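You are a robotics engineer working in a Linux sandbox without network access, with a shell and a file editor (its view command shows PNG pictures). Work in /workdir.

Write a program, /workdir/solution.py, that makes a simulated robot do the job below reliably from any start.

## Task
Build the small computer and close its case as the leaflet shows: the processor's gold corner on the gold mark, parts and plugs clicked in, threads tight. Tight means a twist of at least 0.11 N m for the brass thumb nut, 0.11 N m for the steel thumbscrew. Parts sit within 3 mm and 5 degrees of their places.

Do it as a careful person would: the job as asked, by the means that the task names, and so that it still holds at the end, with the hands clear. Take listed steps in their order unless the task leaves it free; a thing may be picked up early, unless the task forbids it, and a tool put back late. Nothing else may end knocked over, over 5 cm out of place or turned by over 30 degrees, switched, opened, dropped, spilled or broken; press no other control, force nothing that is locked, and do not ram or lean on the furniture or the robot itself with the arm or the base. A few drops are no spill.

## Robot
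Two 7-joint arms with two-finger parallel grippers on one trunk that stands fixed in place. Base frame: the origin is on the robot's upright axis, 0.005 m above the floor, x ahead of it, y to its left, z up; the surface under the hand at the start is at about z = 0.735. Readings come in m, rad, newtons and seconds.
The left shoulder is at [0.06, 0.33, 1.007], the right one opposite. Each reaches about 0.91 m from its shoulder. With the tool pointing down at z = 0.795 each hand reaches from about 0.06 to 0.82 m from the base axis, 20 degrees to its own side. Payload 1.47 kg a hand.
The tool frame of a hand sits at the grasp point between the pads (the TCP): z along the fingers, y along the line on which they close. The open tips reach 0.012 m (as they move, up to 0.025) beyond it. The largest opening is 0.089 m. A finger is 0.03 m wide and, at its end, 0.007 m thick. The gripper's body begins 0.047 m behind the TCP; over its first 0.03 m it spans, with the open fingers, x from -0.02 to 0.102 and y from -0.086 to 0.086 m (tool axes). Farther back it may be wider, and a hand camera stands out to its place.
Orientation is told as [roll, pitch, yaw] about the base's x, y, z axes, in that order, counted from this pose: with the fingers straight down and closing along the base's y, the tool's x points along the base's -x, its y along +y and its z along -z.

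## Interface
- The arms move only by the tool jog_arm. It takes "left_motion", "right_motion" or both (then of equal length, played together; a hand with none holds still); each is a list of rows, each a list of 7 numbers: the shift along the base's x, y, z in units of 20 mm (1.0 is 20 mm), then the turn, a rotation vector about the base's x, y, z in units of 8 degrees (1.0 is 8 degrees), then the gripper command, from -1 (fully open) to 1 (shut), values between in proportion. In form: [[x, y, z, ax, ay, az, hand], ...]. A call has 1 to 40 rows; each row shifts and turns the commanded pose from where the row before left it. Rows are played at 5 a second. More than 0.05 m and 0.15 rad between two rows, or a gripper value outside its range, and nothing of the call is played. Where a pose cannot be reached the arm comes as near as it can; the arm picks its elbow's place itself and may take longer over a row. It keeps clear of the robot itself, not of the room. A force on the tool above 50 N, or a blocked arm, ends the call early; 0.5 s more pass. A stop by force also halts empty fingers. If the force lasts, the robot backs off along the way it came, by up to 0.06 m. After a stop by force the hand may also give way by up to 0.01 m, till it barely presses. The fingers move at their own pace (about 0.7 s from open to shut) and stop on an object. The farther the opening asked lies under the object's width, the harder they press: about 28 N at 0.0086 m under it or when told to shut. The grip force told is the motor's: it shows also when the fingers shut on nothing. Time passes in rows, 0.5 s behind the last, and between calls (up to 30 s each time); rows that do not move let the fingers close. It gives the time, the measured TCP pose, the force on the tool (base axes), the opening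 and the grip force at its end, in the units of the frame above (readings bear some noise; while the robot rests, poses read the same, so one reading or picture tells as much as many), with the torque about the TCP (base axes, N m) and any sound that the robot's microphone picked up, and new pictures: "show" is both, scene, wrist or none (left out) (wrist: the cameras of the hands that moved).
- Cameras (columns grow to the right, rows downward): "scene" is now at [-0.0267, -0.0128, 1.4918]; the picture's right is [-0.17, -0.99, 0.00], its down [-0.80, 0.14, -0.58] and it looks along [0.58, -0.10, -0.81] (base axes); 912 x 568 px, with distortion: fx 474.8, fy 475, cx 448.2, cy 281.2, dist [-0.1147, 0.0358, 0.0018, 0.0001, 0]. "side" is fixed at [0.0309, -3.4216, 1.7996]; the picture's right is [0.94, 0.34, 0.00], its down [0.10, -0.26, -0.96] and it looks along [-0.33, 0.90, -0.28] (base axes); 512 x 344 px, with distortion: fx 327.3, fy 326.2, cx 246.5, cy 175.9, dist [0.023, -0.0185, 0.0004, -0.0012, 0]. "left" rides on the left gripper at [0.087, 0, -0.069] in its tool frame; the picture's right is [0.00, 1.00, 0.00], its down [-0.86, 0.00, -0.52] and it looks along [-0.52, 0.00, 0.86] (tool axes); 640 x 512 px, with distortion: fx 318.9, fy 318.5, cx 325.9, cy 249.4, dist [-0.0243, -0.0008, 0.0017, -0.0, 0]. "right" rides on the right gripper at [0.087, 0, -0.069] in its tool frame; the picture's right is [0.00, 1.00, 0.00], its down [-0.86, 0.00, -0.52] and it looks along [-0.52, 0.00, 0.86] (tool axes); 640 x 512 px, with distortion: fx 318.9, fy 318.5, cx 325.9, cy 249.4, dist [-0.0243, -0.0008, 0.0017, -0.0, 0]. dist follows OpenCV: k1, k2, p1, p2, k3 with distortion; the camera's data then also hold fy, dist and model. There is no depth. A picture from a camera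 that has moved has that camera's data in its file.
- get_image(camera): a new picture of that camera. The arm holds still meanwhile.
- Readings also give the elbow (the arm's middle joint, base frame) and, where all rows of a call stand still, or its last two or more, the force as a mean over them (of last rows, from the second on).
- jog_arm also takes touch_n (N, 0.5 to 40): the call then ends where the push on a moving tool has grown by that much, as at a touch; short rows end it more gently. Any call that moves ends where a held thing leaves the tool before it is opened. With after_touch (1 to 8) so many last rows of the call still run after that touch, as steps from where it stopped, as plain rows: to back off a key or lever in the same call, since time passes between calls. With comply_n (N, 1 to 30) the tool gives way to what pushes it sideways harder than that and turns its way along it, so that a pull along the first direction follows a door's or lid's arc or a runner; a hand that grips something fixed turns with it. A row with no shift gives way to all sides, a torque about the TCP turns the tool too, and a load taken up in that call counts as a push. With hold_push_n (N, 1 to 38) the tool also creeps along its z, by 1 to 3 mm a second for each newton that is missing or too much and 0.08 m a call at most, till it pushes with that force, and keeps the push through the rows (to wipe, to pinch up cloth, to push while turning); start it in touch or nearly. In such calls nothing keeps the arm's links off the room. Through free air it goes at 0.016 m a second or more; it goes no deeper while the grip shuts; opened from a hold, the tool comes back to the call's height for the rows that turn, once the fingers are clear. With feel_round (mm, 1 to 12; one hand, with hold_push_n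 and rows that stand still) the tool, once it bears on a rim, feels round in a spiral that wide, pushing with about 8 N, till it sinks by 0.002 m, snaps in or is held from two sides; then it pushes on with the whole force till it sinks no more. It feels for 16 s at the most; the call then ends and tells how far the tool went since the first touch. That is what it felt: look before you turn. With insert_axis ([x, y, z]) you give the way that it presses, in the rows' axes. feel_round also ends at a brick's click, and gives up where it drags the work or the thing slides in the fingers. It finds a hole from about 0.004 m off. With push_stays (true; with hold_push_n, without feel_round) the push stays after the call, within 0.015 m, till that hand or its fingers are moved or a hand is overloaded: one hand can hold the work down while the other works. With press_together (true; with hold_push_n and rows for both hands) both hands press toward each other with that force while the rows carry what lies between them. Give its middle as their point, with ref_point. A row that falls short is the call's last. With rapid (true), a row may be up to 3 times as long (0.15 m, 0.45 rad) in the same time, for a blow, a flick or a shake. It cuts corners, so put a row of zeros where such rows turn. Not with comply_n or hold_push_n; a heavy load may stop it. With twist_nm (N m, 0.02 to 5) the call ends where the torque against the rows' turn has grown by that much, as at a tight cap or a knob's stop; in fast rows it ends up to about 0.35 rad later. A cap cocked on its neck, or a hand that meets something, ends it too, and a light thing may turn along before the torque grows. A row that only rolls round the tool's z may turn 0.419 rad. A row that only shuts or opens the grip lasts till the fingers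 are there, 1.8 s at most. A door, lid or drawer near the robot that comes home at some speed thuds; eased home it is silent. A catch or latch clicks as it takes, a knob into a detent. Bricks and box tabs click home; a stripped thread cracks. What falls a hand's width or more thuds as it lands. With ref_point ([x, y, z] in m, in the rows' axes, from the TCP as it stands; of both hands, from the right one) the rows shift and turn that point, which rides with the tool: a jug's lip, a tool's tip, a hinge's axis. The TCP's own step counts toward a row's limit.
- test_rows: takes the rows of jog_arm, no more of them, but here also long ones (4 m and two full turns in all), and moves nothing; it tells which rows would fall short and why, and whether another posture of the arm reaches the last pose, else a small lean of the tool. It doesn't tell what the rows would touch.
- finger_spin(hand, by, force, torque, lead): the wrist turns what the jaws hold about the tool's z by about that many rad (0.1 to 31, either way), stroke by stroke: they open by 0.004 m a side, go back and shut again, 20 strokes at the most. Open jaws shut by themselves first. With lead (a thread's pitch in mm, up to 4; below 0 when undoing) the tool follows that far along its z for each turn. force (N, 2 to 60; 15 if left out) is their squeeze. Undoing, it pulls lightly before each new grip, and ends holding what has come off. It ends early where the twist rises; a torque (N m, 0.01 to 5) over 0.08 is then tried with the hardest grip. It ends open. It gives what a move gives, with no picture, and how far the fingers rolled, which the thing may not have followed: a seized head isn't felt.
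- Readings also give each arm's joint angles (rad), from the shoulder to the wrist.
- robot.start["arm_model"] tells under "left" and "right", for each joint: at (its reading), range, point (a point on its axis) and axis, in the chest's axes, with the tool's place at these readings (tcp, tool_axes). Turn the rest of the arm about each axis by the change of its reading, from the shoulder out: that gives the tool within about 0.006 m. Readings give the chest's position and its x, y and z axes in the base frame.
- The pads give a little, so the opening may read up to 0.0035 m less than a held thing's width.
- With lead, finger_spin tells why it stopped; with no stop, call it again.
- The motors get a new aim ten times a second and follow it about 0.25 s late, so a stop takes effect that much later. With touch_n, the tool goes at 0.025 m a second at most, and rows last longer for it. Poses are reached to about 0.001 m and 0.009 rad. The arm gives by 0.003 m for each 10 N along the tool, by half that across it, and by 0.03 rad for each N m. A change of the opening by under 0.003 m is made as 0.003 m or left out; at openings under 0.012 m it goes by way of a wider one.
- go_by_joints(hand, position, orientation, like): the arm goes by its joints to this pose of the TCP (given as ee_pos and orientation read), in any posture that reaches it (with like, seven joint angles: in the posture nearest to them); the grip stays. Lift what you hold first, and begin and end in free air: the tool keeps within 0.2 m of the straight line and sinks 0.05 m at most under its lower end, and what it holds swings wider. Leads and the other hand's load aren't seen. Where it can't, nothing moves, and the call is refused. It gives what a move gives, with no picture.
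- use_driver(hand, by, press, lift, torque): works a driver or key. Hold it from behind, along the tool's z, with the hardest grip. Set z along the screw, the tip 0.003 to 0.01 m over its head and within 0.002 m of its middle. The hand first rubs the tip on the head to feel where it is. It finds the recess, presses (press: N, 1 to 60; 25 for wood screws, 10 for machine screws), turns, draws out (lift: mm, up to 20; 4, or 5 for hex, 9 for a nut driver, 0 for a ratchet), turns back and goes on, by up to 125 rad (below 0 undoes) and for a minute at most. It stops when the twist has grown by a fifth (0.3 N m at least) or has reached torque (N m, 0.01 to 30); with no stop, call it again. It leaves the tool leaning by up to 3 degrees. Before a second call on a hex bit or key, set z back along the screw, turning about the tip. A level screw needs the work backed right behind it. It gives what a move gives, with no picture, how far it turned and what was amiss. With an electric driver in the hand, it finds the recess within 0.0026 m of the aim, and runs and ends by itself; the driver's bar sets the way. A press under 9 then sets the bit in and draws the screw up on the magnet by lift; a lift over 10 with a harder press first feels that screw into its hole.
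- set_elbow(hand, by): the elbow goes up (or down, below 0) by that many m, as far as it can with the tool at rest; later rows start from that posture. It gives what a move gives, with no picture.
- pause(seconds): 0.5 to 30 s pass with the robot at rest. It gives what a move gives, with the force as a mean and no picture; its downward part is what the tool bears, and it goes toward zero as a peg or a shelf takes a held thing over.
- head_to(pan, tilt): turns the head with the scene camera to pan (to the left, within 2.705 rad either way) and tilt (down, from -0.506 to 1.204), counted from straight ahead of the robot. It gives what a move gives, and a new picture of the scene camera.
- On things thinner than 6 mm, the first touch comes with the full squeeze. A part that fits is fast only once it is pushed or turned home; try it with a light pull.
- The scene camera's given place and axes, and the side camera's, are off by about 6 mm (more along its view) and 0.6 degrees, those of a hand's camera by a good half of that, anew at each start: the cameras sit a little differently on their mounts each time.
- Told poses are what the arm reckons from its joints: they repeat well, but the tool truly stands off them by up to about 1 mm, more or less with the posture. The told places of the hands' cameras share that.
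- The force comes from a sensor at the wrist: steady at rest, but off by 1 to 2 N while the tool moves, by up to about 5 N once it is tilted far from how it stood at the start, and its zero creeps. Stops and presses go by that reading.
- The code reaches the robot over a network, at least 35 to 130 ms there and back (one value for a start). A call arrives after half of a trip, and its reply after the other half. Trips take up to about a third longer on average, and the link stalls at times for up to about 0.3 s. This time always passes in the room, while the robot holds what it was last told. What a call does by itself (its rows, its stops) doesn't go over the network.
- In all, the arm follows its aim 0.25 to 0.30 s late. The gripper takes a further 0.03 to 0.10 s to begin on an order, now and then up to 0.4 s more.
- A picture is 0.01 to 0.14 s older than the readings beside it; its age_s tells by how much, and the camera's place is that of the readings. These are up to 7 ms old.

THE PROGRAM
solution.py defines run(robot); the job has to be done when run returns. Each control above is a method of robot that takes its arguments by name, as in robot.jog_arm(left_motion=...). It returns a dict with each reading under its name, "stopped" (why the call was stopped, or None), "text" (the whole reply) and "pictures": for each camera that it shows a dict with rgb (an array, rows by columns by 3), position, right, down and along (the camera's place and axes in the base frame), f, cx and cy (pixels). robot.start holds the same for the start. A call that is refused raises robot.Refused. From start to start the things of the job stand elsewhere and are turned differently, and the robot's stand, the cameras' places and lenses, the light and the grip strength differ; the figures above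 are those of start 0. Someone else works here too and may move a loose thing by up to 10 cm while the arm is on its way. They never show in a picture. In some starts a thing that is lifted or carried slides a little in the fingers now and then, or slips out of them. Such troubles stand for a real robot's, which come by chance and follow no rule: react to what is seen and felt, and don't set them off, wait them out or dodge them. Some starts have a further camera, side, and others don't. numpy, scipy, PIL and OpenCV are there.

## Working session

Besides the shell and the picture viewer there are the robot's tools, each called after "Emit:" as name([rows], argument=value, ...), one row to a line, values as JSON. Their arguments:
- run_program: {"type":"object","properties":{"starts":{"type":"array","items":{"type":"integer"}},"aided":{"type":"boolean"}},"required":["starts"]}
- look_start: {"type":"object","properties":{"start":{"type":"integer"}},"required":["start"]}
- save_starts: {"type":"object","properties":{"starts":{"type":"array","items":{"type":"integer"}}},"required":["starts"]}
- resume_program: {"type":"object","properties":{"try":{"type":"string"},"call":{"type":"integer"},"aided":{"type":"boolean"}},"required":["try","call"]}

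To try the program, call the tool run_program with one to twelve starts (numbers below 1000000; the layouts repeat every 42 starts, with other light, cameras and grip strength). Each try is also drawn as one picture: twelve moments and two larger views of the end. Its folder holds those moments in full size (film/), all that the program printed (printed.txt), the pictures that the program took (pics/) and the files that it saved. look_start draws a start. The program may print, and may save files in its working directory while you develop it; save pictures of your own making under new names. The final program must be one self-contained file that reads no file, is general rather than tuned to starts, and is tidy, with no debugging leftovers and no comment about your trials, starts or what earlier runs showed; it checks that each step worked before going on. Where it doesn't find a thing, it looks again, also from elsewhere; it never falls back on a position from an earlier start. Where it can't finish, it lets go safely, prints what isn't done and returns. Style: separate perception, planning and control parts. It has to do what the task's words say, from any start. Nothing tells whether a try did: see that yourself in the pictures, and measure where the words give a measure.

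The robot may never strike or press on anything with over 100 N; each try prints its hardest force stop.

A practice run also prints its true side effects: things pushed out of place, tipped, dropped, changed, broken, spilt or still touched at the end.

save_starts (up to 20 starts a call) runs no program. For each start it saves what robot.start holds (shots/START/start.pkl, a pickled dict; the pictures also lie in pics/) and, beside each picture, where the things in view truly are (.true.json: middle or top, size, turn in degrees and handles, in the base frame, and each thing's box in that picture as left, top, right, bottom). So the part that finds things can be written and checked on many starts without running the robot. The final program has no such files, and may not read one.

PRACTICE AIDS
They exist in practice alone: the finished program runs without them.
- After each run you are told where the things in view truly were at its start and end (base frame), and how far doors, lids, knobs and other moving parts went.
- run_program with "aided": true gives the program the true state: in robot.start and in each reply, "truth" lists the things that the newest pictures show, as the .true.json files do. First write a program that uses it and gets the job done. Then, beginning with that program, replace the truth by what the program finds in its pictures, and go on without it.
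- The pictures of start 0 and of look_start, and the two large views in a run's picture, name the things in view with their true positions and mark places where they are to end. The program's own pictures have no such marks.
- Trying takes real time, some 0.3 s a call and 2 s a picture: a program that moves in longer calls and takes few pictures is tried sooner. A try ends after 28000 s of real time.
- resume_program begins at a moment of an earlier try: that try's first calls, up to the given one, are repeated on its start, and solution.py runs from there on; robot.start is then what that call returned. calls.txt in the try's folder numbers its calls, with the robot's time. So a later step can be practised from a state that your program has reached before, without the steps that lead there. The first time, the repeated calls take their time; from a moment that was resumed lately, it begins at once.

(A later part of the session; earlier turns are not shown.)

```bash
cd /workdir && cat src/f_scene.py
```

```text
BENCH_HEIGHT = 0.738
BENCH_BY_CASE = shift_mm(-242, 645)
LEAST_MERIT, SURE_MERIT = 0.25, 0.42


class Scene:
    """Where the things are, as far as the pictures have shown."""

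    def __init__(self, parts):
        self.case, self.bench, self.leaflet, self.tray = (Thing(*named) for named in (
            ("case", CASE), ("bench", BENCH), ("leaflet", LEAFLET), ("tray", TRAY)))
        self.card_rack, self.disk_rack = Thing("card holder", CARD_RACK), Thing("disk holder", DISK_RACK)
        self.parts, self.hood = parts, next(part for part in parts if part.shape is HOOD)
        self.things = [self.case, self.bench, self.leaflet, self.tray, self.card_rack, self.disk_rack, *parts]

    @property
    def level(self):
        return self.case.T[2, 3]

    def scenery(self, *without):
        return Shape.join([FLOOR] + [thing.placed for thing in self.things if thing.T is not None and thing not in without])

    def held_by(self, thing):
        return [part for part in self.parts if part.home and part.home[0] == thing.name]

    def holder_of(self, part):
        return next((thing for thing in self.things if part in self.held_by(thing)), None)

    def is_behind_case(self, part):
        x, y, _ = apply(inverse(self.case.T) @ part.T, part.middle)
        return x > 0.118 and abs(y) < 0.2

    def nearest_place(self, part):
        """Of the poses in the case that seat a part, the one nearest to how it stands."""
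        return min((part.seat @ twin for twin in part.twins), key=lambda place: gap(self.case.T @ place, part.T)[1])

    def is_in_place(self, part, distance=0.0022, angle=3 * DEG):
        return np.all(np.less(gap(self.case.T @ self.nearest_place(part), part.T), (distance, angle)))

    def laden(self, thing):
        """The shape of a thing with the parts that it holds, and the scenery round them."""
        held = self.held_by(thing)
        return Shape.join([thing.shape, *(part.shape.at(part.home[1]) for part in held)]), self.scenery(thing, *held)

    def move(self, thing, T):
        """Gives a thing a new pose, or none; the parts that it holds go with it."""
        thing.T = T
        for part in self.held_by(thing):
            part.T = None if T is None else T @ part.home[1]

    def obstacles(self, *without):
        """Coarse boxes for the arms to keep off; until the case is found, room for any layout."""
        if self.case.T is None:
            walls = [WALLS[:1].at(flat_pose(x, 0.5, 0.7, yaw * DEG)) for x, yaw in ((0.1, 16), (0.65, -16))]
            return Shape.join([TRUNK, *walls, Shape.of(box((150, 2000), 3000, (0, 900), GREY), box((720, 2000), 3000, (0, 1010), GREY))])
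        boxes = [TRUNK, WALLS.at(self.bench.T), CASE_BULK.at(self.case.T)]
        if self.hood.T is None or self.disk_rack.T is None:
            boxes.append(BENCH.at(self.bench.T @ shift(z=0.16)))
        return Shape.join(boxes + [thing.placed[thing.shape.hard] if thing.shape.hard.sum() < 5 else thing.bounds.at(thing.T)
                                   for thing in self.things[1:] if thing.T is not None and thing not in without
                                   and (thing.T[2, 3] < self.level + 0.06 or thing is self.hood)])

    def finger_obstacles(self, part):
        """All that the fingers must keep off when they handle a part; they may graze the bench."""
        return Shape.join([self.scenery(part, self.bench), Shape.join([BENCH, WALLS]).at(self.bench.T @ shift_mm(z=-1))])

    def find_case(self, views):
        """Finds the case roughly; the bench and the leaflet get a first place beside it."""
        ground = Shape.of(box(9000, 9000, (700, 725), BENCH_BLUE))
        T = sweep(CASE, shift(0.57, 0, BENCH_HEIGHT), 0.22, 30, views, ground)[1]
        fit = fit_shape(CASE, T, freedom(T, (7, 7, 9), (0.3, 0.3, 2)), clearest_views(views, CASE.at(T), ground, 1), ground, 5, 2)
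        log("find_case", round(fit.support, 2), fit.count, pp(fit.T))  #DEV
        if fit.support > 0.4 and fit.count > 500:
            self.case.T = flat_pose(*fit.T[:3, 3], yaw_of(fit.T))
            self.bench.T, self.leaflet.T = self.case.T @ BENCH_BY_CASE, self.case.T @ shift(0.18, 0.33)
        return self.case.T is not None

    def calibrate(self, views, shifts, turns):
        """Fits the case in each view, then solves for its pose and for the errors of the cameras' mounts."""
        mounts = list({id(view.mount): view.mount for view in views}.values())
        ground = FLOOR.at(shift(z=self.level))
        ground.colour = BENCH.colour
        fits = [fit_shape(CASE, self.case.T, freedom(self.case.T, shifts, turns), [view], ground, 5, 2) for view in views]
        usable = [(view, fit) for view, fit in zip(views, fits) if fit.count > 300 and fit.support > 0.4]
        arm_error = np.diag(np.repeat((0.35 * MM, 0.04 * DEG), 3) ** 2)
        weights = [np.linalg.cholesky(np.linalg.inv(9 * fit.covariance + arm_error)).T for _, fit in usable]

        def residuals(unknown):
            case, errors = twisted(self.case.T, unknown[:6]), unknown[6:].reshape(-1, 6)
            mount_of = {id(mount): twisted(np.eye(4), error) for mount, error in zip(mounts, errors)}
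            apart = [case[2, :2] / (0.03 * DEG), (errors / np.repeat((8 * MM, 0.5 * DEG), 3)).ravel()]
            for (view, fit), weight in zip(usable, weights):
                seen = view.told @ mount_of[id(view.mount)] @ inverse(view.T) @ fit.T
                apart.append(weight @ twist_between(case, seen))
                if view.touch is not None:
                    apart.append((apply(inverse(seen), view.touch)[2:] - BOARD_TOP * MM) / (0.1 * MM))
            return np.concatenate(apart)

        solution = least_squares(residuals, np.zeros(6 + 6 * len(mounts)), loss="soft_l1", x_scale=MM)
        log("calibrate", len(usable), np.array([f.support for f in fits]), "touch", np.array([apply(inverse(f.T), v.touch)[2] * 1e3 - 16 for v, f in usable if v.touch is not None]), "rms", np.sqrt(np.mean(solution.fun ** 2)).round(2), solution.x * 1e3)  #DEV
        change = twisted(self.case.T, solution.x[:6]) @ inverse(self.case.T)
        for thing in self.things:
            thing.T = None if thing.T is None else change @ thing.T
        for mount, error in zip(mounts, solution.x[6:].reshape(-1, 6)):
            mount[:] = twisted(np.eye(4), error)
        return all(sum(view.mount is mount for view, _ in usable) >= 4 for mount in mounts)

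    def fit(self, thing, guess, free, views, tries=1, trace=None):
        shape, scenery = self.laden(thing)
        views = clearest_views(views, shape.at(guess), scenery)
        fit = fit_shape(shape, guess, free, views, scenery, min(1.6 + 35 * thing.size, 6), tries)
        fit.colour = colour_agreement(shape.at(fit.T), views, scenery)
        fit.presence = trace.presence(fit.T) if trace else 0
        fit.doubts = sum(gap(T, fit.T)[0] < 0.006 for T in thing.misses) + 5 * (scenery.distance(apply(fit.T, thing.middle)) < -MM)
        return fit

    def anchor(self, views):
        """For each view, the correction that puts the case in its place: the arm's error. Follows the case if it has slid."""
        def fit_each():
            shape = Shape.join([CASE, HOOD.at(self.hood.home[1])]) if self.hood.seated else CASE
            scenery = self.scenery(self.case, self.hood.seated and self.hood)
            fits = [fit_shape(shape, self.case.T, freedom(self.case.T, 1.3, 0.18), [view], scenery, 5) for view in views]
            log("    anchor", *("%.2f %d %s" % (fit.support, fit.count, tw(self.case.T, fit.T)) for fit in fits))  #DEV
            return fits, max(fits, key=lambda fit: fit.count)

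        fits, widest = fit_each()
        if widest.count > 150 and widest.support < 0.4:
            found = self.search(self.case, [self.case.T], 0.11, 30, views)
            if found.support > widest.support + 0.08:
                self.move(self.case, flat_pose(*found.T[:2, 3], self.level, yaw_of(found.T)))
                fits, widest = fit_each()
        good = [fit.count > 80 and fit.support > 0.3 for fit in fits]
        drift = sum(twist_between(self.case.T, fit.T) * usable for fit, usable in zip(fits, good)) / 4
        self.move(self.case, twisted(self.case.T, drift * (1, 1, 0, 0, 0, 1)))
        return [self.case.T @ inverse(fit.T) if usable else np.eye(4) for fit, usable in zip(fits, good)]

    def follow(self, thing, views, shifts, turns, frame=None, further=4):
        """Fits a thing near where it is thought to be, or further off if it is not there; tells its support, or 0 if it is not seen."""
        frame = shift(*apply(thing.T, thing.middle)) if frame is None else frame
        free = freedom(thing.T, shifts, turns, frame)
        near, far = self.fit(thing, thing.T, free, views), self.fit(thing, thing.T, (free.T * further).T, views, 3)
        fit = max(near, far, key=lambda fit: fit.support * np.sqrt(max(near.count, far.count))
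                  - 0.17 * np.linalg.norm(twist_between(thing.T, fit.T) @ np.linalg.pinv(free)))
        log("    follow", thing.name, "near %.2f far %.2f c %.2f n %d" % (near.support, far.support, fit.colour, fit.count), "moved", tw(frame, fit.T @ inverse(thing.T) @ frame))  #DEV
        note_fit(self, thing, fit, views)  #DEV
        seen = (fit.support - 0.18) * np.sqrt(fit.count) > 1.2 and (fit.colour > 0.1 or fit.support > 0.45)
        if seen:
            self.move(thing, fit.T)
        return fit.support * seen

    def is_perched(self, thing, T):
        """Whether a loose thing would lie on or lean against something other than the bench."""
        return thing.shape.at(T).corners()[:, 2].min() > self.level + 0.003 or thing.slant(T, thing.rests) > 10 * DEG

    def follow_resting(self, part, views):
        """Fits a part that rests on something, after the holder that it stands in; tells its support."""
        holder = self.holder_of(part)
        if holder not in (None, self.case) and not self.follow(holder, views, (1, 1, 0), (0, 0, 0.4)):
            return 0
        height, tilt = (0.7, 0.8) if not holder and self.is_perched(part, part.T) else (0.3, 0.1)
        return self.follow(part, views, (1.5, 1.5, height), (tilt, tilt, 0.05 / part.size), further=(4, 4, 1, 1, 1, 4))

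    def settle(self, part, views):
        """Lets a loose part tilt or rise, if that fits the views clearly better."""
        frame = shift(*apply(part.T, part.middle))
        level, free = (self.fit(part, part.T, freedom(part.T, *play, frame), views, 3)
                       for play in (((2, 2, 0.1), (0, 0, 3)), (2, (4, 4, 3))))
        log("    settle", part.name, "%.2f %.2f" % (level.support, free.support), tw(part.T, level.T), tw(part.T, free.T))  #DEV
        part.T = free.T if free.support > level.support + 0.08 else level.T

    def orient(self, part, views, bias=0):
        """Tells by its markings which way round a part lies whose outline does not show that."""
        if part.shape in MARKINGS and (part.strayed or part.shape is not MEMORY):
            (ways, marks), scenery = MARKINGS[part.shape], self.scenery(part)
            views = clearest_views(views, part.placed, scenery, 12 if part.shape is FAN else 4)
            scores = [sum(marks(part.T @ way, view, scenery) for view in views) + bias * (way is ways[0]) for way in ways]
            log("    orient", part.name, np.array(scores))  #DEV
            best = ways[np.argmax(scores)]
            part.T, part.home = part.T @ best, part.home and (part.home[0], part.home[1] @ best)

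    def search(self, thing, guesses, reach, leeway, views, trace=None):
        """The best fit of a thing that rests near one of the guesses."""
        shape, scenery = self.laden(thing)
        found = sorted((sweep(shape, T, reach, leeway, views, scenery, trace) for T in guesses), key=lambda hit: -hit[0])
        log("  swept", [((apply(T, thing.middle)[:2] * 1e3).astype(int).tolist(), round(s, 2)) for s, T in found[:4]])  #DEV
        fits, play = [Fit(None)], 1.2 + 8 * thing.size
        for score, T in found[:8 if trace else 3 + len(found) // 12]:
            if score > 0.6 * found[0][0]:
                height, tilt = (4, 7) if self.is_perched(thing, T) else (0.1, 0)
                free = freedom(T, (play, play, height), (tilt, tilt, 1.5 + 0.1 / thing.size), shift(*apply(T, thing.middle)))
                fits += [self.fit(thing, T @ way, free, views, 1, trace) for way in turns(1 + (thing is self.hood))]
        fits.sort(key=lambda fit: -fit.merit)
        log("search", thing.name, *("(%.2f s%.2f c%.2f p%.2f n%d %s)" % (f.merit, f.support, f.colour, f.presence, f.count, (apply(f.T, thing.middle) * 1e3).round()) for f in fits[:3] if f.T is not None))  #DEV
        return fits[0]

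    def find_near(self, thing, guesses, leeway, views):
        """Finds a large thing within some 14 cm of a guess, by a finer search if need be; tells whether it was found."""
        fit = self.search(thing, guesses, 0.14, leeway, views)
        if fit.support < 0.35:
            tiles = [shift(x, y) @ T for T in guesses for x, y in itertools.product((-0.085, 0, 0.085), repeat=2)]
            fit = max(fit, self.search(thing, tiles, 0.045, leeway, views), key=lambda fit: fit.support)
        if fit.support > 0.22:
            self.move(thing, fit.T)
        return fit.support > 0.22

    def find_fixtures(self, views):
        """Finds the bench, the leaflet, the hood and the holders, with the parts that stand in them."""
        self.move(self.case, self.case.T)
        self.bench.T, self.leaflet.T = self.case.T @ BENCH_BY_CASE, None
        self.bench.T = fit_shape(BENCH, self.bench.T, freedom(self.bench.T, (8, 8, 0), (0, 0, 0.3), self.case.T), views,
                                 Shape.join([self.scenery(self.bench), TRUNK]), 12).T
        return all([self.find_near(thing, [self.case.T @ shift(x, y) for x in xs], leeway, views) for thing, xs, y, leeway in (
            (self.hood, (-0.08, 0.04, 0.16), -0.43, 90), (self.leaflet, (0.22,), 0.33, 15), (self.tray, (-0.17,), 0.11, 15),
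            (self.disk_rack, (-0.1,), 0.42, 60), (self.card_rack, (0.08,), 0.37, 45))])

    def bench_spots(self, part, views):
        """The places on the bench that have a part's colours."""
        hiding = Shape.join([TRUNK, self.scenery(part, self.bench)[1:]])
        height = part.shape.at(part.rests[0]).centre[:, 2].max()
        grid = apply(self.bench.T, np.dstack(np.broadcast_arrays(*np.ogrid[0:0.6:0.003, -1.24:-0.01:0.003], height)))
        return colour_spots(part.shape, np.median(part.bounds.half), grid, views, hiding, 10 if part.pitch else 6) - height * Z

    def fit_at_home(self, part, views, trace):
        """The fit of a part in its holder, which is looked for first."""
        holder = self.holder_of(part)
        if not holder or holder is not self.case and not self.find_near(holder, [holder.T], 90, views):
            return Fit(None)
        T = holder.T @ part.home[1]
        fit = self.fit(part, T, freedom(T, 1.5, 1.5), views, 2, trace)
        log("  at home", part.name, "s%.2f c%.2f p%.2f n%d" % (fit.support, fit.colour, fit.presence, fit.count), tw(T, fit.T))  #DEV
        fit.support += -0.1 if holder is self.case else 0.1
        return fit

    def find(self, part, views, trace=None):
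        """Finds a part in its holder, where its trace is, or else lying or leaning on the bench; tells the merit of the best fit."""
        def enter(fit, merit):
            ranked.append((merit, fit))
            ranked.sort(key=lambda entry: -entry[0])

        def weigh(guesses, odds=1.0):
            fit = self.search(part, guesses, 0.008 if trace else 0.8 * min(part.size, 0.025), 180, views, trace)
            enter(fit, odds * fit.merit)

        ranked, at_home = [], self.fit_at_home(part, views, trace)
        enter(at_home, 1.1 * at_home.merit + 0.04)
        for T in part.misses[-1:]:
            unmoved = self.fit(part, T, freedom(T, 2, 3), views, 3, trace)
            enter(unmoved, 0.8 * unmoved.merit)
        if trace:
            weigh(trace.flat_poses())
            weigh(trace.tipped_poses(), 0.88)
        else:
            places = self.bench_spots(part, views)
            for count, rest in enumerate(part.rests):
                if count < 2 or ranked[0][0] < SURE_MERIT + 0.08:
                    weigh([shift(*place) @ rest for place in places])
            for _, fit in ranked[:3]:
                if fit.merit > 0.6 * LEAST_MERIT and ranked[0][0] < SURE_MERIT:
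                    foot = shift(*apply(fit.T, part.middle)[:2], part.shape.at(fit.T).corners()[:, 2].min())
                    weigh([foot @ T for T in part.leanings()], 0.88)
        best = ranked[0][1]
        if best.merit > LEAST_MERIT:
            part.T, part.astray = best.T, best.merit < SURE_MERIT
            if best is not at_home:
                part.home, part.strayed = None, True
                self.settle(part, views)
            self.orient(part, views)
        return best.merit
```

```bash
cd /workdir && cat src/m_paths.py src/r_hand.py
```

```text
HAND_BALLS = np.array([(0, side * y, z, r) for side in (-1, 1)
                       for y, z, r in ((0.015, 0.005, 0.025), (0.04, -0.005, 0.025), (0.06, -0.055, 0.03))]
                      + [(0, 0, -0.09, 0.055), (0.094, 0, -0.082, 0.025)])
SHOULDER_BALLS = (0, 0.11), (0.14, 0.06)  # depth under the shoulder and radius
FOLLOW_LIMIT = 1.0


class Reach:
    """Postures and joint paths of one arm that keep off the obstacles and off the other arm's balls."""

    def __init__(self, kinematics, obstacles, other_balls=None, load=None):
        self.kinematics, self.obstacles, self.other_balls = kinematics, obstacles, other_balls
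        self.hand_balls = HAND_BALLS if load is None else np.vstack([HAND_BALLS, np.c_[load.corners(), np.full(8, 0.005)]])

    def balls(self, joints):
        """Places (postures by balls) and radii of the balls of the arm, then of the hand and its load."""
        tools, places = self.kinematics.forward(joints)
        return (np.concatenate([places, apply(tools, self.hand_balls[:, :3])], 1),
                np.r_[self.kinematics.ball_radii, self.hand_balls[:, 3]])

    def room(self, joints, with_hand=True):
        """The clearance of each ball in each posture; without the hand, that counts against the robot itself only."""
        places, radii = self.balls(joints)
        arm, room = len(self.kinematics.ball_radii), np.ones(places.shape[:2])
        count = len(radii) if with_hand else arm
        room[:, :count] = self.obstacles.distance(places[:, :count])
        for depth, radius in SHOULDER_BALLS:
            room[:, arm:] = np.minimum(room[:, arm:], np.linalg.norm(places[:, arm:] - self.kinematics.shoulder + depth * Z, axis=2) - radius)
        if self.other_balls is not None:
            others, other_radii = self.other_balls
            apart = cdist(places.reshape(-1, 3), others.reshape(-1, 3)) - np.tile(other_radii, len(others))
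            room = np.minimum(room, apart.min(1).reshape(room.shape))
        return room - radii

    def hand_room(self, T):
        """The clearance of the hand and its load at a tool pose, or at each of an array of them."""
        return (self.obstacles.distance(apply(T, self.hand_balls[:, :3])) - self.hand_balls[:, 3]).min(-1)

    def above(self, T):
        """The tool pose, raised until the hand and its load are clear of the obstacles."""
        poses = np.array([shift(z=height) @ T for height in np.arange(0, 0.25, 0.01)])
        room = self.hand_room(poses)
        return poses[np.argmax(room > min(0.02, room.max() - 0.003))]

    def strain(self, joints):
        """How awkward each posture is."""
        swivel = self.kinematics.swivel(self.kinematics.forward(joints)[1])
        return (0.5 * swivel ** 2 + 0.06 * joints[:, 2] ** 2 + 0.04 * joints[:, 4] ** 2
                + 32 * np.maximum(0, 0.25 - self.kinematics.margin(joints)) ** 2
                + 3 * np.maximum(0, 0.8 - joints[:, 3]) + 2 * np.maximum(0, 0.35 - np.abs(joints[:, 5])))

    def posture(self, poses, near=None, pull=0.05):
        """The best posture at the first pose from which the tool can go straight through the others, and its cost."""
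        costs, later = 0, None
        for T in reversed(poses):
            joints = self.kinematics.postures(T)
            if not len(joints):
                return None, np.inf
            own = self.strain(joints)
            keep = np.argsort(own)[:70]
            joints, room = joints[keep], self.room(joints[keep], with_hand=False).min(1)
            own = np.where(room > 0.005, own[keep] / len(poses) + 1500 * np.maximum(0, 0.045 - room) ** 2, np.inf)
            if later is not None:
                change = np.abs(joints[:, None] - later).max(2)
                own += (costs + np.where(change < FOLLOW_LIMIT, change ** 2, np.inf)).min(1)
            costs, later = own, joints
        if near is not None:
            costs = costs + pull * np.abs(later - near).max(1) + 0.3 * (later[:, 5] * near[5] < 0)
        return later[costs.argmin()], costs.min()

    def passable(self, start, end):
        """Whether the straight way between two postures is free."""
        room = self.room(np.linspace(start, end, 4 + int(np.abs(end - start).max() / 0.08)))
        return np.all(room > np.minimum(0.025, room[[0, -1]].min(0) - 0.004))

    def legs(self, start, end):
        """The straight way between two postures, cut into legs that are as direct as the robot demands."""
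        tips, middle = self.kinematics.forward(np.linspace(start, end, 15))[0][:, :3, 3], (start + end) / 2
        if (tips[:, 2].min() > tips[[0, -1], 2].min() - 0.04
                and np.linalg.norm(tips - np.linspace(tips[0], tips[-1], 15), axis=1).max() < 0.17):
            return [end]
        return self.legs(start, middle) + self.legs(middle, end)

    def stopovers(self, start, end):
        """Postures near the way between two others, with the tool raised or drawn in."""
        for arm_share, roll_share in ((0, 0), (1, 1), (0.5, 0.5), (0, 1), (1, 0), (0.5, 0), (0.5, 1)):
            joints = start + (end - start) * np.r_[[arm_share] * 6, roll_share]
            T = self.kinematics.forward(joints)[0][0]
            inward = unit((0.4, self.kinematics.shoulder[1] * 0.7, T[2, 3]) - T[:3, 3])
            for offset in (0 * Z, 0.07 * Z, 0.16 * Z, -0.1 * T[:3, 2], 0.04 * Z + 0.14 * inward, 0.22 * Z + 0.12 * inward):
                options = self.kinematics.postures(shift(*offset) @ T)
                if len(options):
                    options = options[np.argsort(np.sum((options - joints) ** 2, 1))[:30]]
                    yield options[np.minimum(self.room(options).min(1), 0.04).argmax()]

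    def scattered(self, start, end):
        """Easy, free postures scattered round the way between two others, most densely at its ends."""
        chance = np.random.default_rng(0)
        shares, spreads = chance.uniform(-0.5, 1.5, (2000, 1)).clip(0, 1), chance.uniform(0.1, 0.45, (2000, 1))
        joints = start + (end - start) * shares + spreads * chance.normal(size=(2000, 7))
        easy = self.strain(joints) < 0.4 + self.strain(np.array([start, end])).max()
        return joints[easy & (self.kinematics.margin(joints) > 0.08) & (self.room(joints).min(1) > 0.045)][:150]

    def route_among(self, nodes):
        """The quickest free way from the first of some postures to the second, or None."""
        times = 0.9 + cdist(nodes, nodes)
        for _ in range(8 * len(nodes)):
            length, before = dijkstra(times, indices=0, return_predecessors=True)
            if not np.isfinite(length[1]):
                break
            path = [1]
            while path[0]:
                path.insert(0, before[path[0]])
            blocked = next((leg for leg in zip(path, path[1:]) if not self.passable(*nodes[list(leg)])), None)
            if blocked is None:
                return [joints for leg in zip(path, path[1:]) for joints in self.legs(*nodes[list(leg)])]
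            times[blocked] = np.inf
        return None

    def route(self, start, end, trail, roundabout=True):
        """Postures to pass through on the way from one to another, if any. The trail by which the arm came may lead out again."""
        if self.passable(start, end):
            return self.legs(start, end)
        nodes = np.array([start, end, *trail, *(joints for joints in self.stopovers(start, end) if self.room(joints).min() > 0.015)])
        return self.route_among(nodes) or roundabout and self.route_among(np.vstack([nodes, self.scattered(start, end)]))


def tool_to_see(target, direction, distance, toward):
    """The tool pose that puts the camera at a distance from the target, on the `toward` side of the fingers."""
    sight = facing(-direction, toward, target + direction * distance)
    return sight @ turn(Z * np.pi / 2) @ turn(X * -8 * DEG) @ inverse(CAMERA_ON_TOOL)
# ======================================================================================
# Control: the hands, and the skills built from their moves
# ======================================================================================

TOOL_DOWN = pose(np.diag([-1.0, 1.0, -1.0]))


class Failed(Exception):
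    """A step did not work out."""


class Refusal(Failed):
    """The robot would not make a move."""


class Stuck(Exception):
    """A hand cannot get free, so the arms must not move any more."""


class Hand:
    """One arm with its gripper and camera. Both hands share the robot's latest readings."""

    def __init__(self, robot, side, readings):
        self.robot, self.side, self.readings = robot, side, readings
        chest = pose(Rotation.from_matrix(np.array(readings["chest axes"]).T).as_matrix(), readings["chest position"])
        self.kinematics = Kinematics(robot.start["arm_model"][side], chest)
        self.mount, self.error = np.eye(4), np.eye(4)
        self.aim, self.opening = self.T, self.width
        self.part, self.grip, self.fumbles = None, None, 0
        self.clicked, self.trail = False, collections.deque(maxlen=8)

    def _reading(self, name):
        return np.array(self.readings[f"{self.side}_{name}"], float)

    @property
    def T(self):
        told = pose(Rotation.from_euler("xyz", self._reading("orientation")).as_matrix(), self._reading("ee_pos"))
        return self.error @ told @ TOOL_DOWN

    @property
    def joints(self):
        return self._reading("joint angles")

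    @property
    def force(self):
        return self._reading("force")

    @property
    def width(self):
        return float(np.clip(self._reading("width"), 0, WIDEST))

    @property
    def load(self):
        """The box round the held part, in the tool's frame."""
        return self.part.bounds.at(inverse(self.grip.T)) if self.part else None

    @property
    def placed(self):
        return gripper_shape(self.width + bool(self.part) * MM).at(self.T)

    def correct(self, change):
        """Takes in by how much the tool truly stands off its reading; that holds until the arm swings elsewhere."""
        self.error, self.aim = rigid(change @ self.error), rigid(change @ self.aim)
        if self.part:
            self.part.T = self.T @ inverse(self.grip.T)

    def _call(self, control, aim=None, **arguments):
        """Runs a control. The robot goes on from `aim`, or from where the tool is if the call ended early."""
        try:
            reply = getattr(self.robot, control)(**arguments)
        except self.robot.Refused as refusal:
            log("REFUSED", self.side, control, self.joints, {k: np.array(v) for k, v in arguments.items()}, self.readings["left_joint angles"], self.readings["right_joint angles"])  #DEV
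            raise Refusal(f"the robot refused a move: {refusal}") from refusal
        self.readings.update(reply)
        reply["short"] = bool(reply["stopped"]) or any("out of reach" in name for name in reply)
        self.aim = self.T if aim is None or reply["short"] else aim
        if self.part:
            self.part.T = self.T @ inverse(self.grip.T)
        heard = str(reply.get("heard"))
        self.clicked = heard.rfind("snap") > heard.rfind("pop") or self.clicked and "pop" not in heard
        log_call(self, control, aim, arguments, reply)  #DEV
        if self.part and self.width < max(0.5 * MM, self.grip.width - 6 * MM):
            self.part.astray, self.part = True, None
            raise Failed("it slipped out of the fingers")
        return reply

    def jog(self, targets, pace=0.2, rest=1, **options):
        """Moves straight through the poses at a pace in m/s, then rests for some rows."""
        grip, rows, before = float(np.clip(1 - self.opening / (WIDEST / 2), -1, 1)), [], self.aim
        for T in targets:
            step = step_between(before, T)
            count = int(np.ceil(max(np.linalg.norm(step[:3]) / (0.2 * pace), np.linalg.norm(step[3:]) / 0.12, 1e-6)))
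            rows += [[*(step / count / np.repeat((0.02, 8 * DEG), 3)).tolist(), grip]] * count
            before = T
        rows += [[0.0] * 6 + [grip]] * rest
        for first in range(0, len(rows), 40):
            reply = self._call("jog_arm", before, **{f"{self.side}_motion": rows[first:first + 40]}, **options)
            if reply["short"]:
                break
        return reply

    def glide(self, *targets, **options):
        """Moves straight through free air."""
        if self.jog(targets, **options)["short"]:
            raise Failed(f"the {self.side} hand was stopped on its way")

    def swing(self, *route, halvings=4):
        """Goes through postures by the joints. With a load the robot refuses some wide swings; those are made in halves."""
        for joints in route:
            self.correct(inverse(self.error))
            start, T = self.joints, self.kinematics.forward(joints)[0][0]
            orientation = Rotation.from_matrix((T @ TOOL_DOWN)[:3, :3]).as_euler("xyz")
            try:
                if self._call("go_by_joints", T, hand=self.side, position=T[:3, 3].tolist(),
                              orientation=orientation.tolist(), like=joints.tolist())["short"]:
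                    raise Failed(f"the {self.side} arm was stopped on its way")
                self.trail.append(start)
            except Refusal:
                if not halvings:
                    raise
                self.swing((start + joints) / 2, joints, halvings=halvings - 1)

    def touch(self, step, force, pace):
        """Goes on by a step, up to a touch; tells whether there was one."""
        return self.jog([shift(*step) @ self.aim], pace, touch_n=force)["short"]

    def loaded(self, T, force):
        """The aim at which the springy arm stands at a pose with that much more force on the tool."""
        return stepped(T, -self.kinematics.give(self.joints) @ force)

    def wiggle(self, T, radius):
        """Circles round a pose, out to a radius and back, while pressing down lightly."""
        ways = [min(1, 3 * share, 3 - 3 * share) * bearing(1080 * share) for share in np.linspace(0, 1, 25)]
        self.jog([self.loaded(shift(*radius * way) @ T, 3.5 * Z - 1.5 * way) for way in ways], rest=2)

    def bear_down(self, force, zero):
        """Presses straight down with about that force."""
        self.jog([self.loaded(self.aim, force * Z + zero - self.force)], pace=0.02, rest=2)

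    def ease(self):
        """Takes all force off without moving."""
        self.jog([self.T], pace=0.04, rest=2)

    def set_opening(self, opening):
        if abs(opening - self.opening) > MM:
            self.opening = opening
            self.jog([])

    def let_go(self, opening):
        self.part = None
        self.set_opening(opening)

    def look(self, partner):
        picture = self.robot.get_image(camera=self.side)["pictures"][self.side]
        view = View(picture, self.mount, Shape.join([self.placed, partner.placed]), self.joints)
        view.told = self.error @ view.told
        save_view(view, self)  #DEV
        return view
```

```bash
cd /workdir && cat src/b_solids.py src/c0_gripper.py; cat dev/devlog.py dev/exp.py
```

```text
@dataclass
class Solid:
    """A box, or a cylinder along its own z. Only sharp ones are fitted; only hard ones collide."""
    T: np.ndarray
    half: np.ndarray
    colour: tuple
    round: bool = False
    sharp: bool = True
    hard: bool = True


def span(middle, size):
    return middle - size / 2, middle + size / 2


def box(x, y, z, colour, **flags):
    """A box from its extents in mm; a single number is a size about zero."""
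    low, high = np.array([span(0, e) if np.isscalar(e) else sorted(e) for e in (x, y, z)]).T * MM
    return [Solid(shift(*(low + high) / 2), (high - low) / 2, colour, **flags)]


def rod(x, y, z, diameter, colour, **flags):
    return box(span(x, diameter), span(y, diameter), z, colour, round=True, **flags)


def well(x, y, z, wall, colour, **flags):
    """Four walls round an opening."""
    wide = (y[0] - wall, y[1] + wall)
    return (box((x[0] - wall, x[0]), wide, z, colour, **flags) + box((x[1], x[1] + wall), wide, z, colour, **flags)
            + box(x, (wide[0], y[0]), z, colour, **flags) + box(x, (y[1], wide[1]), z, colour, **flags))


def moved(T, solids):
    return [Solid(T @ s.T, s.half, s.colour, s.round, s.sharp, s.hard) for s in solids]


class Shape:
    """A set of solids, held as arrays for casting rays and measuring clearances."""
    FIELDS = ("T", "half", "colour", "round", "sharp", "hard")
    CORNERS = np.array(list(itertools.product((-1, 1), repeat=3)))

    def __init__(self, T, half, colour, is_round, sharp, hard):
        self.T, self.half, self.colour, self.round, self.sharp, self.hard = T, half, colour, is_round, sharp, hard
        self.R, self.centre, self.radius = T[:, :3, :3], T[:, :3, 3], np.linalg.norm(half, axis=1)

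    @classmethod
    def of(cls, *groups):
        return cls(*(np.array([getattr(s, name) for group in groups for s in group]) for name in cls.FIELDS))

    @classmethod
    def join(cls, shapes):
        return cls(*(np.concatenate([getattr(s, name) for s in shapes]) for name in cls.FIELDS))

    def __len__(self):
        return len(self.T)

    def __getitem__(self, which):
        return Shape(*(getattr(self, name)[which] for name in self.FIELDS))

    def at(self, T):
        return Shape(T @ self.T, self.half, self.colour, self.round, self.sharp, self.hard)

    def corners(self):
        return (np.einsum("nij,nkj->nki", self.R, self.half[:, None] * self.CORNERS) + self.centre[:, None]).reshape(-1, 3)

    def inner_points(self, count):
        """Points scattered through the solids, and the solid of each."""
        random, volume = np.random.default_rng(0), np.prod(self.half + MM, 1)
        solids = random.choice(len(self), count, p=volume / volume.sum())
        offsets = self.half[solids] * random.uniform(-0.8, 0.8, (count, 3))
        return self.centre[solids] + np.einsum("nij,nj->ni", self.R[solids], offsets), solids

    def bounds(self):
        """The one box, along the frame's axes, that holds all the solids."""
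        corners = self.corners() / MM
        return Shape.of(box(*zip(corners.min(0), corners.max(0)), self.colour[0], sharp=False))

    def distance(self, points):
        """How far each point is from the nearest solid, taken as a box."""
        beyond = np.array([np.abs(points @ axis - np.sum(self.centre.T * axis, 0)) - half for axis, half in zip(self.R.T, self.half.T)])
        return (np.sqrt(np.sum(np.maximum(beyond, 0) ** 2, 0)) + np.minimum(beyond.max(0), 0)).min(-1)

    def cast(self, origin, rays):
        """For each unit ray: the distance to the first solid, its index (-1: none) and the normal there."""
        toward = self.centre - origin
        beyond = np.sum(toward ** 2, 1) - self.radius ** 2
        ray, solid = np.nonzero(rays @ toward.T >= np.where(beyond > 0, np.sqrt(np.abs(beyond)), -np.inf))
        start, half, is_round = -np.einsum("nji,nj->ni", self.R, toward)[solid], self.half[solid], self.round[solid]
        way = np.einsum("nji,nj->ni", self.R[solid], rays[ray]) + 1e-12
        middle, extent = -start / way, half / np.abs(way)
        o, d = start[is_round, :2], way[is_round, :2]
        speed = np.sum(d * d, 1)
        nearest = -np.sum(o * d, 1) / speed
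        chord = nearest ** 2 - (np.sum(o * o, 1) - half[is_round, 0] ** 2) / speed
        middle[is_round, :2] = nearest[:, None]
        extent[is_round, :2] = (np.sign(chord) * np.sqrt(np.abs(chord)))[:, None]
        enter = middle - extent
        near = enter.max(1)
        hits = np.flatnonzero((near < (middle + extent).min(1)) & (near > 0))
        hits = hits[np.argsort(-near[hits])]
        first = np.full(len(rays), -1)
        first[ray[hits]] = hits
        found = first >= 0
        first = first[found]
        face = enter[first].argmax(1)
        local = -np.sign(way[first]) * np.eye(3)[face]
        curved = is_round[first] & (face < 2)
        local[curved] = unit((start[first] + way[first] * near[first, None]) * (1, 1, 0))[curved]
        distance, index, normal = np.full(len(rays), np.inf), np.full(len(rays), -1), np.zeros((len(rays), 3))
        distance[found], index[found] = near[first], solid[first]
        normal[found] = np.einsum("nij,nj->ni", self.R[solid[first]], local)
        return distance, index, normal

    def outline(self, eye, spacing):
        """Points on the edges of the sharp solids, spaced by an angle from the eye: place, tangent, solid."""
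        points, tangents, owners = [], [], []
        for i in np.flatnonzero(self.sharp):
            half, seen_from = self.half[i], self.R[i].T @ (eye - self.centre[i])
            step = spacing * max(np.linalg.norm(seen_from), 0.08)
            along = [(np.arange(n) + 0.5) / n * 2 - 1 if n else np.zeros(0) for n in (2 * half / step + 0.3).astype(int)]
            if self.round[i]:
                angles = np.linspace(0, 2 * np.pi, max(8, int(2 * np.pi * half[0] / step)), endpoint=False)
                grazing = np.arctan2(seen_from[1], seen_from[0]) \
                    + np.array([-1, 1]) * np.arccos(min(1, half[0] / (np.hypot(*seen_from[:2]) + 1e-9)))
                a = np.r_[angles, angles, np.repeat(grazing, len(along[2]))]
                p = np.c_[np.cos(a), np.sin(a), np.r_[np.repeat((-1, 1), len(angles)), along[2], along[2]]]
                t = np.where((np.abs(p[:, 2:]) == 1), p[:, [1, 0, 2]] * (-1, 1, 0), Z)
            else:
                axis = np.repeat(np.arange(3), [4 * len(a) for a in along])
                p = np.c_[np.repeat(np.concatenate(along), 4), np.tile(self.CORNERS[:4, 1:], (len(axis) // 4, 1))]
                p, t = np.take_along_axis(p, (np.arange(3) - axis[:, None]) % 3, 1), np.eye(3)[axis]
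            points.append((p * half) @ self.R[i].T + self.centre[i])
            tangents.append(t @ self.R[i].T)
            owners.append(np.full(len(p), i))
        return np.concatenate(points), np.concatenate(tangents), np.concatenate(owners)

    def clearance(self, other, enough=0.03):
        """A lower bound of the distance to another shape (below 0: they overlap), by separating axes."""
        offset = np.einsum("bji,abj->abi", other.R, self.centre[:, None] - other.centre)
        rough = np.linalg.norm(np.maximum(np.abs(offset) - other.half, 0), axis=2) - self.radius[:, None]
        a, b = np.nonzero((rough < enough) & self.hard[:, None] & other.hard)
        if not len(a):
            return enough
        A, B = self.R[a].transpose(0, 2, 1), other.R[b].transpose(0, 2, 1)
        axes = np.concatenate([A, B, unit(np.cross(A[:, :, None], B[:, None]).reshape(-1, 9, 3) + 1e-7)], 1)

        def extent(R, half, is_round):
            parts = np.abs(axes @ R) * half[:, None]
            return np.where(is_round[:, None], np.hypot(parts[..., 0], parts[..., 1]), parts[..., :2].sum(2)) + parts[..., 2]

        apart = np.abs(np.einsum("nki,ni->nk", axes, self.centre[a] - other.centre[b])) \
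            - extent(self.R[a], self.half[a], self.round[a]) - extent(other.R[b], other.half[b], other.round[b])
        return min(enough, apart.max(1).min())
BLACK, DARK, GREY, STEEL, WHITE = (22, 22, 22), (48, 48, 50), (135, 138, 148), (150, 150, 145), (215, 212, 200)
BOARD_GREEN, CARD_GREEN, RED, BLUE = (25, 70, 38), (30, 100, 50), (175, 35, 32), (45, 90, 175)
BRASS, ORANGE, BENCH_BLUE, ZINC = (175, 130, 45), (180, 100, 40), (125, 170, 205), (105, 108, 105)

NICKEL, COPPER = (150, 142, 125), (105, 60, 20)
WIDEST = 0.0888
CAMERA_ON_TOOL = facing((-0.517, 0, 0.856), Y, (0.087, 0, -0.069))


def strut(a, b, thickness, width):
    """A link of the gripper between two points (y, z) in mm."""
    a, b = np.array(a), np.array(b)
    link = box(width, np.linalg.norm(b - a) + 0.8 * thickness, thickness, DARK, sharp=False)
    return moved(shift_mm(0, *(a + b) / 2) @ turn(X * np.arctan2(*(b - a)[::-1])), link)


def tip_reach(opening):
    """How far the finger tips stand beyond the TCP: they swing on links 55 mm long."""
    return np.sqrt(0.055 ** 2 - (opening / 2 - 0.009) ** 2) - 0.0299


@functools.lru_cache(200)
def gripper_shape(opening):
    """The hand in its tool frame; the two pads come first."""
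    h, t = opening / 2 / MM, tip_reach(opening) / MM
    pivot, knuckle, elbow = (h + 9.5, t - 45), (h + 26, t - 60), (48 + h - h * h / 170, -42 - 0.2 * h - h * h / 125)
    finger = (box(31, (h, h + 6.8), (t - 39, t), DARK, sharp=False)
              + box(17, (h + 6, h + 13), (t - 42, t - 6), DARK, sharp=False)
              + strut(pivot, knuckle, 14, 17) + strut(knuckle, elbow, 12, 14) + strut(pivot, (20, -76), 13, 27))
    body = (box((-24, 31), 102, (-77, -48), WHITE, sharp=False) + box(98, 106, (-150, -77), WHITE, sharp=False)
            + rod(0, 0, (-250, -150), 90, WHITE, sharp=False))
    camera = box(29, 30, 29, DARK, sharp=False) + box((-70, 0), 14, 14, DARK, sharp=False)
    fingers = [solid for pair in zip(finger, moved(turn(Z * np.pi), finger)) for solid in pair]
    return Shape.of(fingers, body, moved(shift_mm(94, 0, -82) @ turn(Y * -31 * DEG), camera))
import pickle, time, traceback, os, sys
cv2.setNumThreads(1)
LOG=open('log.txt','w')
np.set_printoptions(precision=2,suppress=True,linewidth=200,legacy='1.25')
def log(*a): print(*a,file=LOG,flush=True)
NCALL=[0]; TAG=['survey']
PLAIN=('time','stopped','text','pictures','short','truth','chest position','chest axes','head pan, tilt')
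def pp(T): return np.r_[T[:3,3]*1e3,Rotation.from_matrix(T[:3,:3]).as_euler('xyz',degrees=True)].round(1)
def tw(A,B): return (twist_between(A,B)*np.repeat((1e3,1/DEG),3)).round(2)
def log_call(hand,control,aim,arguments,reply):
    NCALL[0]+=1
    extra={k:v for k,v in reply.items() if k not in PLAIN and not k.startswith(('left_','right_','stopped','stops so')) and 'joints allow' not in k}
    opts={k:v for k,v in arguments.items() if k not in('hand','position','orientation','like','insert_axis') and 'motion' not in k}
    if 'like' in arguments and np.abs(hand.joints-arguments['like']).max()>0.12: extra['UNLIKE']=(hand.joints-arguments['like']).round(2).tolist()
    log('      #%d t=%.1f'%(NCALL[0],reply['time']),hand.side[0].upper(),control[:3],opts or '','p',(hand.T[:3,3]*1e3).round(1),'err',None if aim is None else ((hand.T-aim)[:3,3]*1e3).round(1),'F',hand.force.round(1),'w %.1f'%(hand.width*1e3),(reply['stopped'] or '').replace('the force on the tool changed by as much as was asked','TOUCH').split('; the commanded')[0],extra or '')
def save_view(v,hand):
    NCALL[0]+=1; v.n=NCALL[0]
    pickle.dump(dict(touch=None,rgb=v.rgb,told=v.told,K=v.K,dist=v.dist,tool=hand.T,width=hand.width,side=hand.side,q=hand.joints,tag=TAG[0],blinds=[getattr(v.blinds,n) for n in Shape.FIELDS]),open('v_%03d_%s_%s.pkl'%(NCALL[0],hand.side,TAG[0]),'wb'))
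def note_fit(scene,part,fit,views):
    if views: pickle.dump(dict(part=part.name,guess=part.T,T=fit.T,views=[(v.n,v.T) for v in views],things=[t.T for t in scene.things]),open('f_%03d_%s%s.pkl'%(NCALL[0],TAG[0],'' if isinstance(part,Part) else '_holder'),'wb'))
def note_trace(B,part,pairs,views):
    pickle.dump(dict(part=part.name,former=B.overview.T,pairs=[(a.n,b.n) for a,b in pairs],views=[v.n for v in views],things=[(t.T,getattr(t,'home',None),getattr(t,'seated',0),t.misses) for t in B.scene.things]),open('t_%03d_%s.pkl'%(NCALL[0],TAG[0]),'wb'))
ONLY={2:'proc!! cooler! rear_thumb!!~ left_mem!! plug rear_disk!',3:'cell! sink!! right_mem! sound!! plug',9:'proc! front_thumb!!~ network!! fan!! plug',
13:'left_mem!! sound! network! plug middle_disk!!',16:'proc!! cooler!! sink! fan! plug',17:'cell!! right_mem!! data! power left_thumbscrew!!~',
19:'rear_thumb!!~ sound!! data power! front_disk!',0:'left_mem! right_mem!! network!! data! power!',5:'proc! cooler! sink!! plug hood! right_thumbscrew!!~',
8:'front_thumb!!~ sound! fan!! plug rear_disk!!',12:'cell! left_mem!! network! data power! hood left_thumbscrew!~',29:'proc!! cooler! right_mem! sound! plug'}; ATTEMPTS=6; SKIP=True; SEED=1
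def run(robot):
    N=int(os.getcwd().split('start')[-1]); B=Builder(Tap(robot)); known='/workdir/known/%d.pkl'%N
    if SKIP and os.path.exists(known):
        M,F=pickle.load(open(known,'rb'))
        for h in B.hands: h.mount[:]=M[h.side]
        for t,T in zip(B.scene.things,F): t.T=T
        for h in B.hands: B.park(h)
    else:
        persist(B.survey); pickle.dump(({h.side:h.mount for h in B.hands},[t.T for t in B.scene.things]),open(known,'wb'))
    pickle.dump(({h.side:h.mount for h in B.hands},B.scene.case.T),open('cal.pkl','wb')); pickle.dump([t.T for t in B.scene.things],open('found.pkl','wb'))
    pickle.dump({k:v for k,v in robot.start.items() if k!='pictures'},open(known.replace('.pkl','_start.pkl'),'wb'))
    log('survey cpu',time.process_time())
    for part in B.scene.parts:
        if spec(N,part) is None: continue
        TAG[0]=part.name.replace(' ','-'); log('PART',part.name,'cpu %.0f'%time.process_time()); before(B,part,N)
        try: persist(B.install,part)
        except Stuck as x: print('STUCK',part.name); [B.look(h) for h in B.hands]; return
        except Exception as x:
            print('FAILED',part.name,repr(x)[:80]); log('GAVE UP',traceback.format_exc())
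            for h in B.hands:
                if h.part:
                    B.look(h)
                    if part.meeting is not None: return
                    try: persist(B.set_aside,h)
                    except Failed: h.let_go(h.width+0.01); h.jog([shift(z=0.05)@h.aim]); part.T=None
    persist(B.stand_clear); log('END cpu',time.process_time())
def spec(N,part): return next((o for o in ONLY[N].split() if o.split('!')[0].replace('_',' ') in part.name),None)
class Tap:
    def __init__(s,r): s.r=r
    def __getattr__(s,k): return getattr(s.r,k)
    def get_image(s,**k):
        d=s.r.get_image(**k)
        if d.get('truth'): pickle.dump(d['truth'],open('u_%03d.pkl'%(NCALL[0]+1),'wb'))
        return d
ARM={}; ASIDE=set(); _lift,_swing,_put=Builder.lift,Hand.swing,Builder.put_in
def armed(h): return (ARM.get(h.part) or [0])[0]
def drop(h):
    p=h.part; log('DROP',p.name,pp(h.T)); ARM[p].pop(0)
    h.set_opening(min(h.width+0.008,WIDEST)); h.jog([],rest=2); h.set_opening(0)
def lift(B,h,height):
    _lift(B,h,height); m=armed(h)
    if m<0: h.jog([shift(z=-m)@h.aim],touch_n=7) if h.part.meeting is not None else h.glide(shift(z=-m)@h.aim); drop(h)
def swing(h,*route,**k):
    m=armed(h)
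    if m>0 and route:
        way=[h.joints,*route]; x=m*len(route); i=int(x); _swing(h,*way[1:i+1],way[i]+(way[i+1]-way[i])*(x-i)); drop(h)
    _swing(h,*route,**k)
def put(B,st):
    p=st.hand.part
    if p not in ASIDE: return _put(B,st)
    B.set_aside(st.hand); B.search(p); p.seat=inverse(B.scene.case.T)@p.T; p.seated=True
Builder.lift,Hand.swing,Builder.put_in=lift,swing,put
def before(B,part,N):
    o=spec(N,part); r=np.random.default_rng([SEED,N,B.scene.parts.index(part)])
    if '~' in o: ASIDE.add(part)
    ARM[part]=[-r.uniform(0.002,0.02) if part.meeting is not None else -r.uniform(0.001,0.1) if r.random()<0.45 or part is B.scene.hood else r.uniform(0.1,0.9) for _ in range(o.count('!'))]
```

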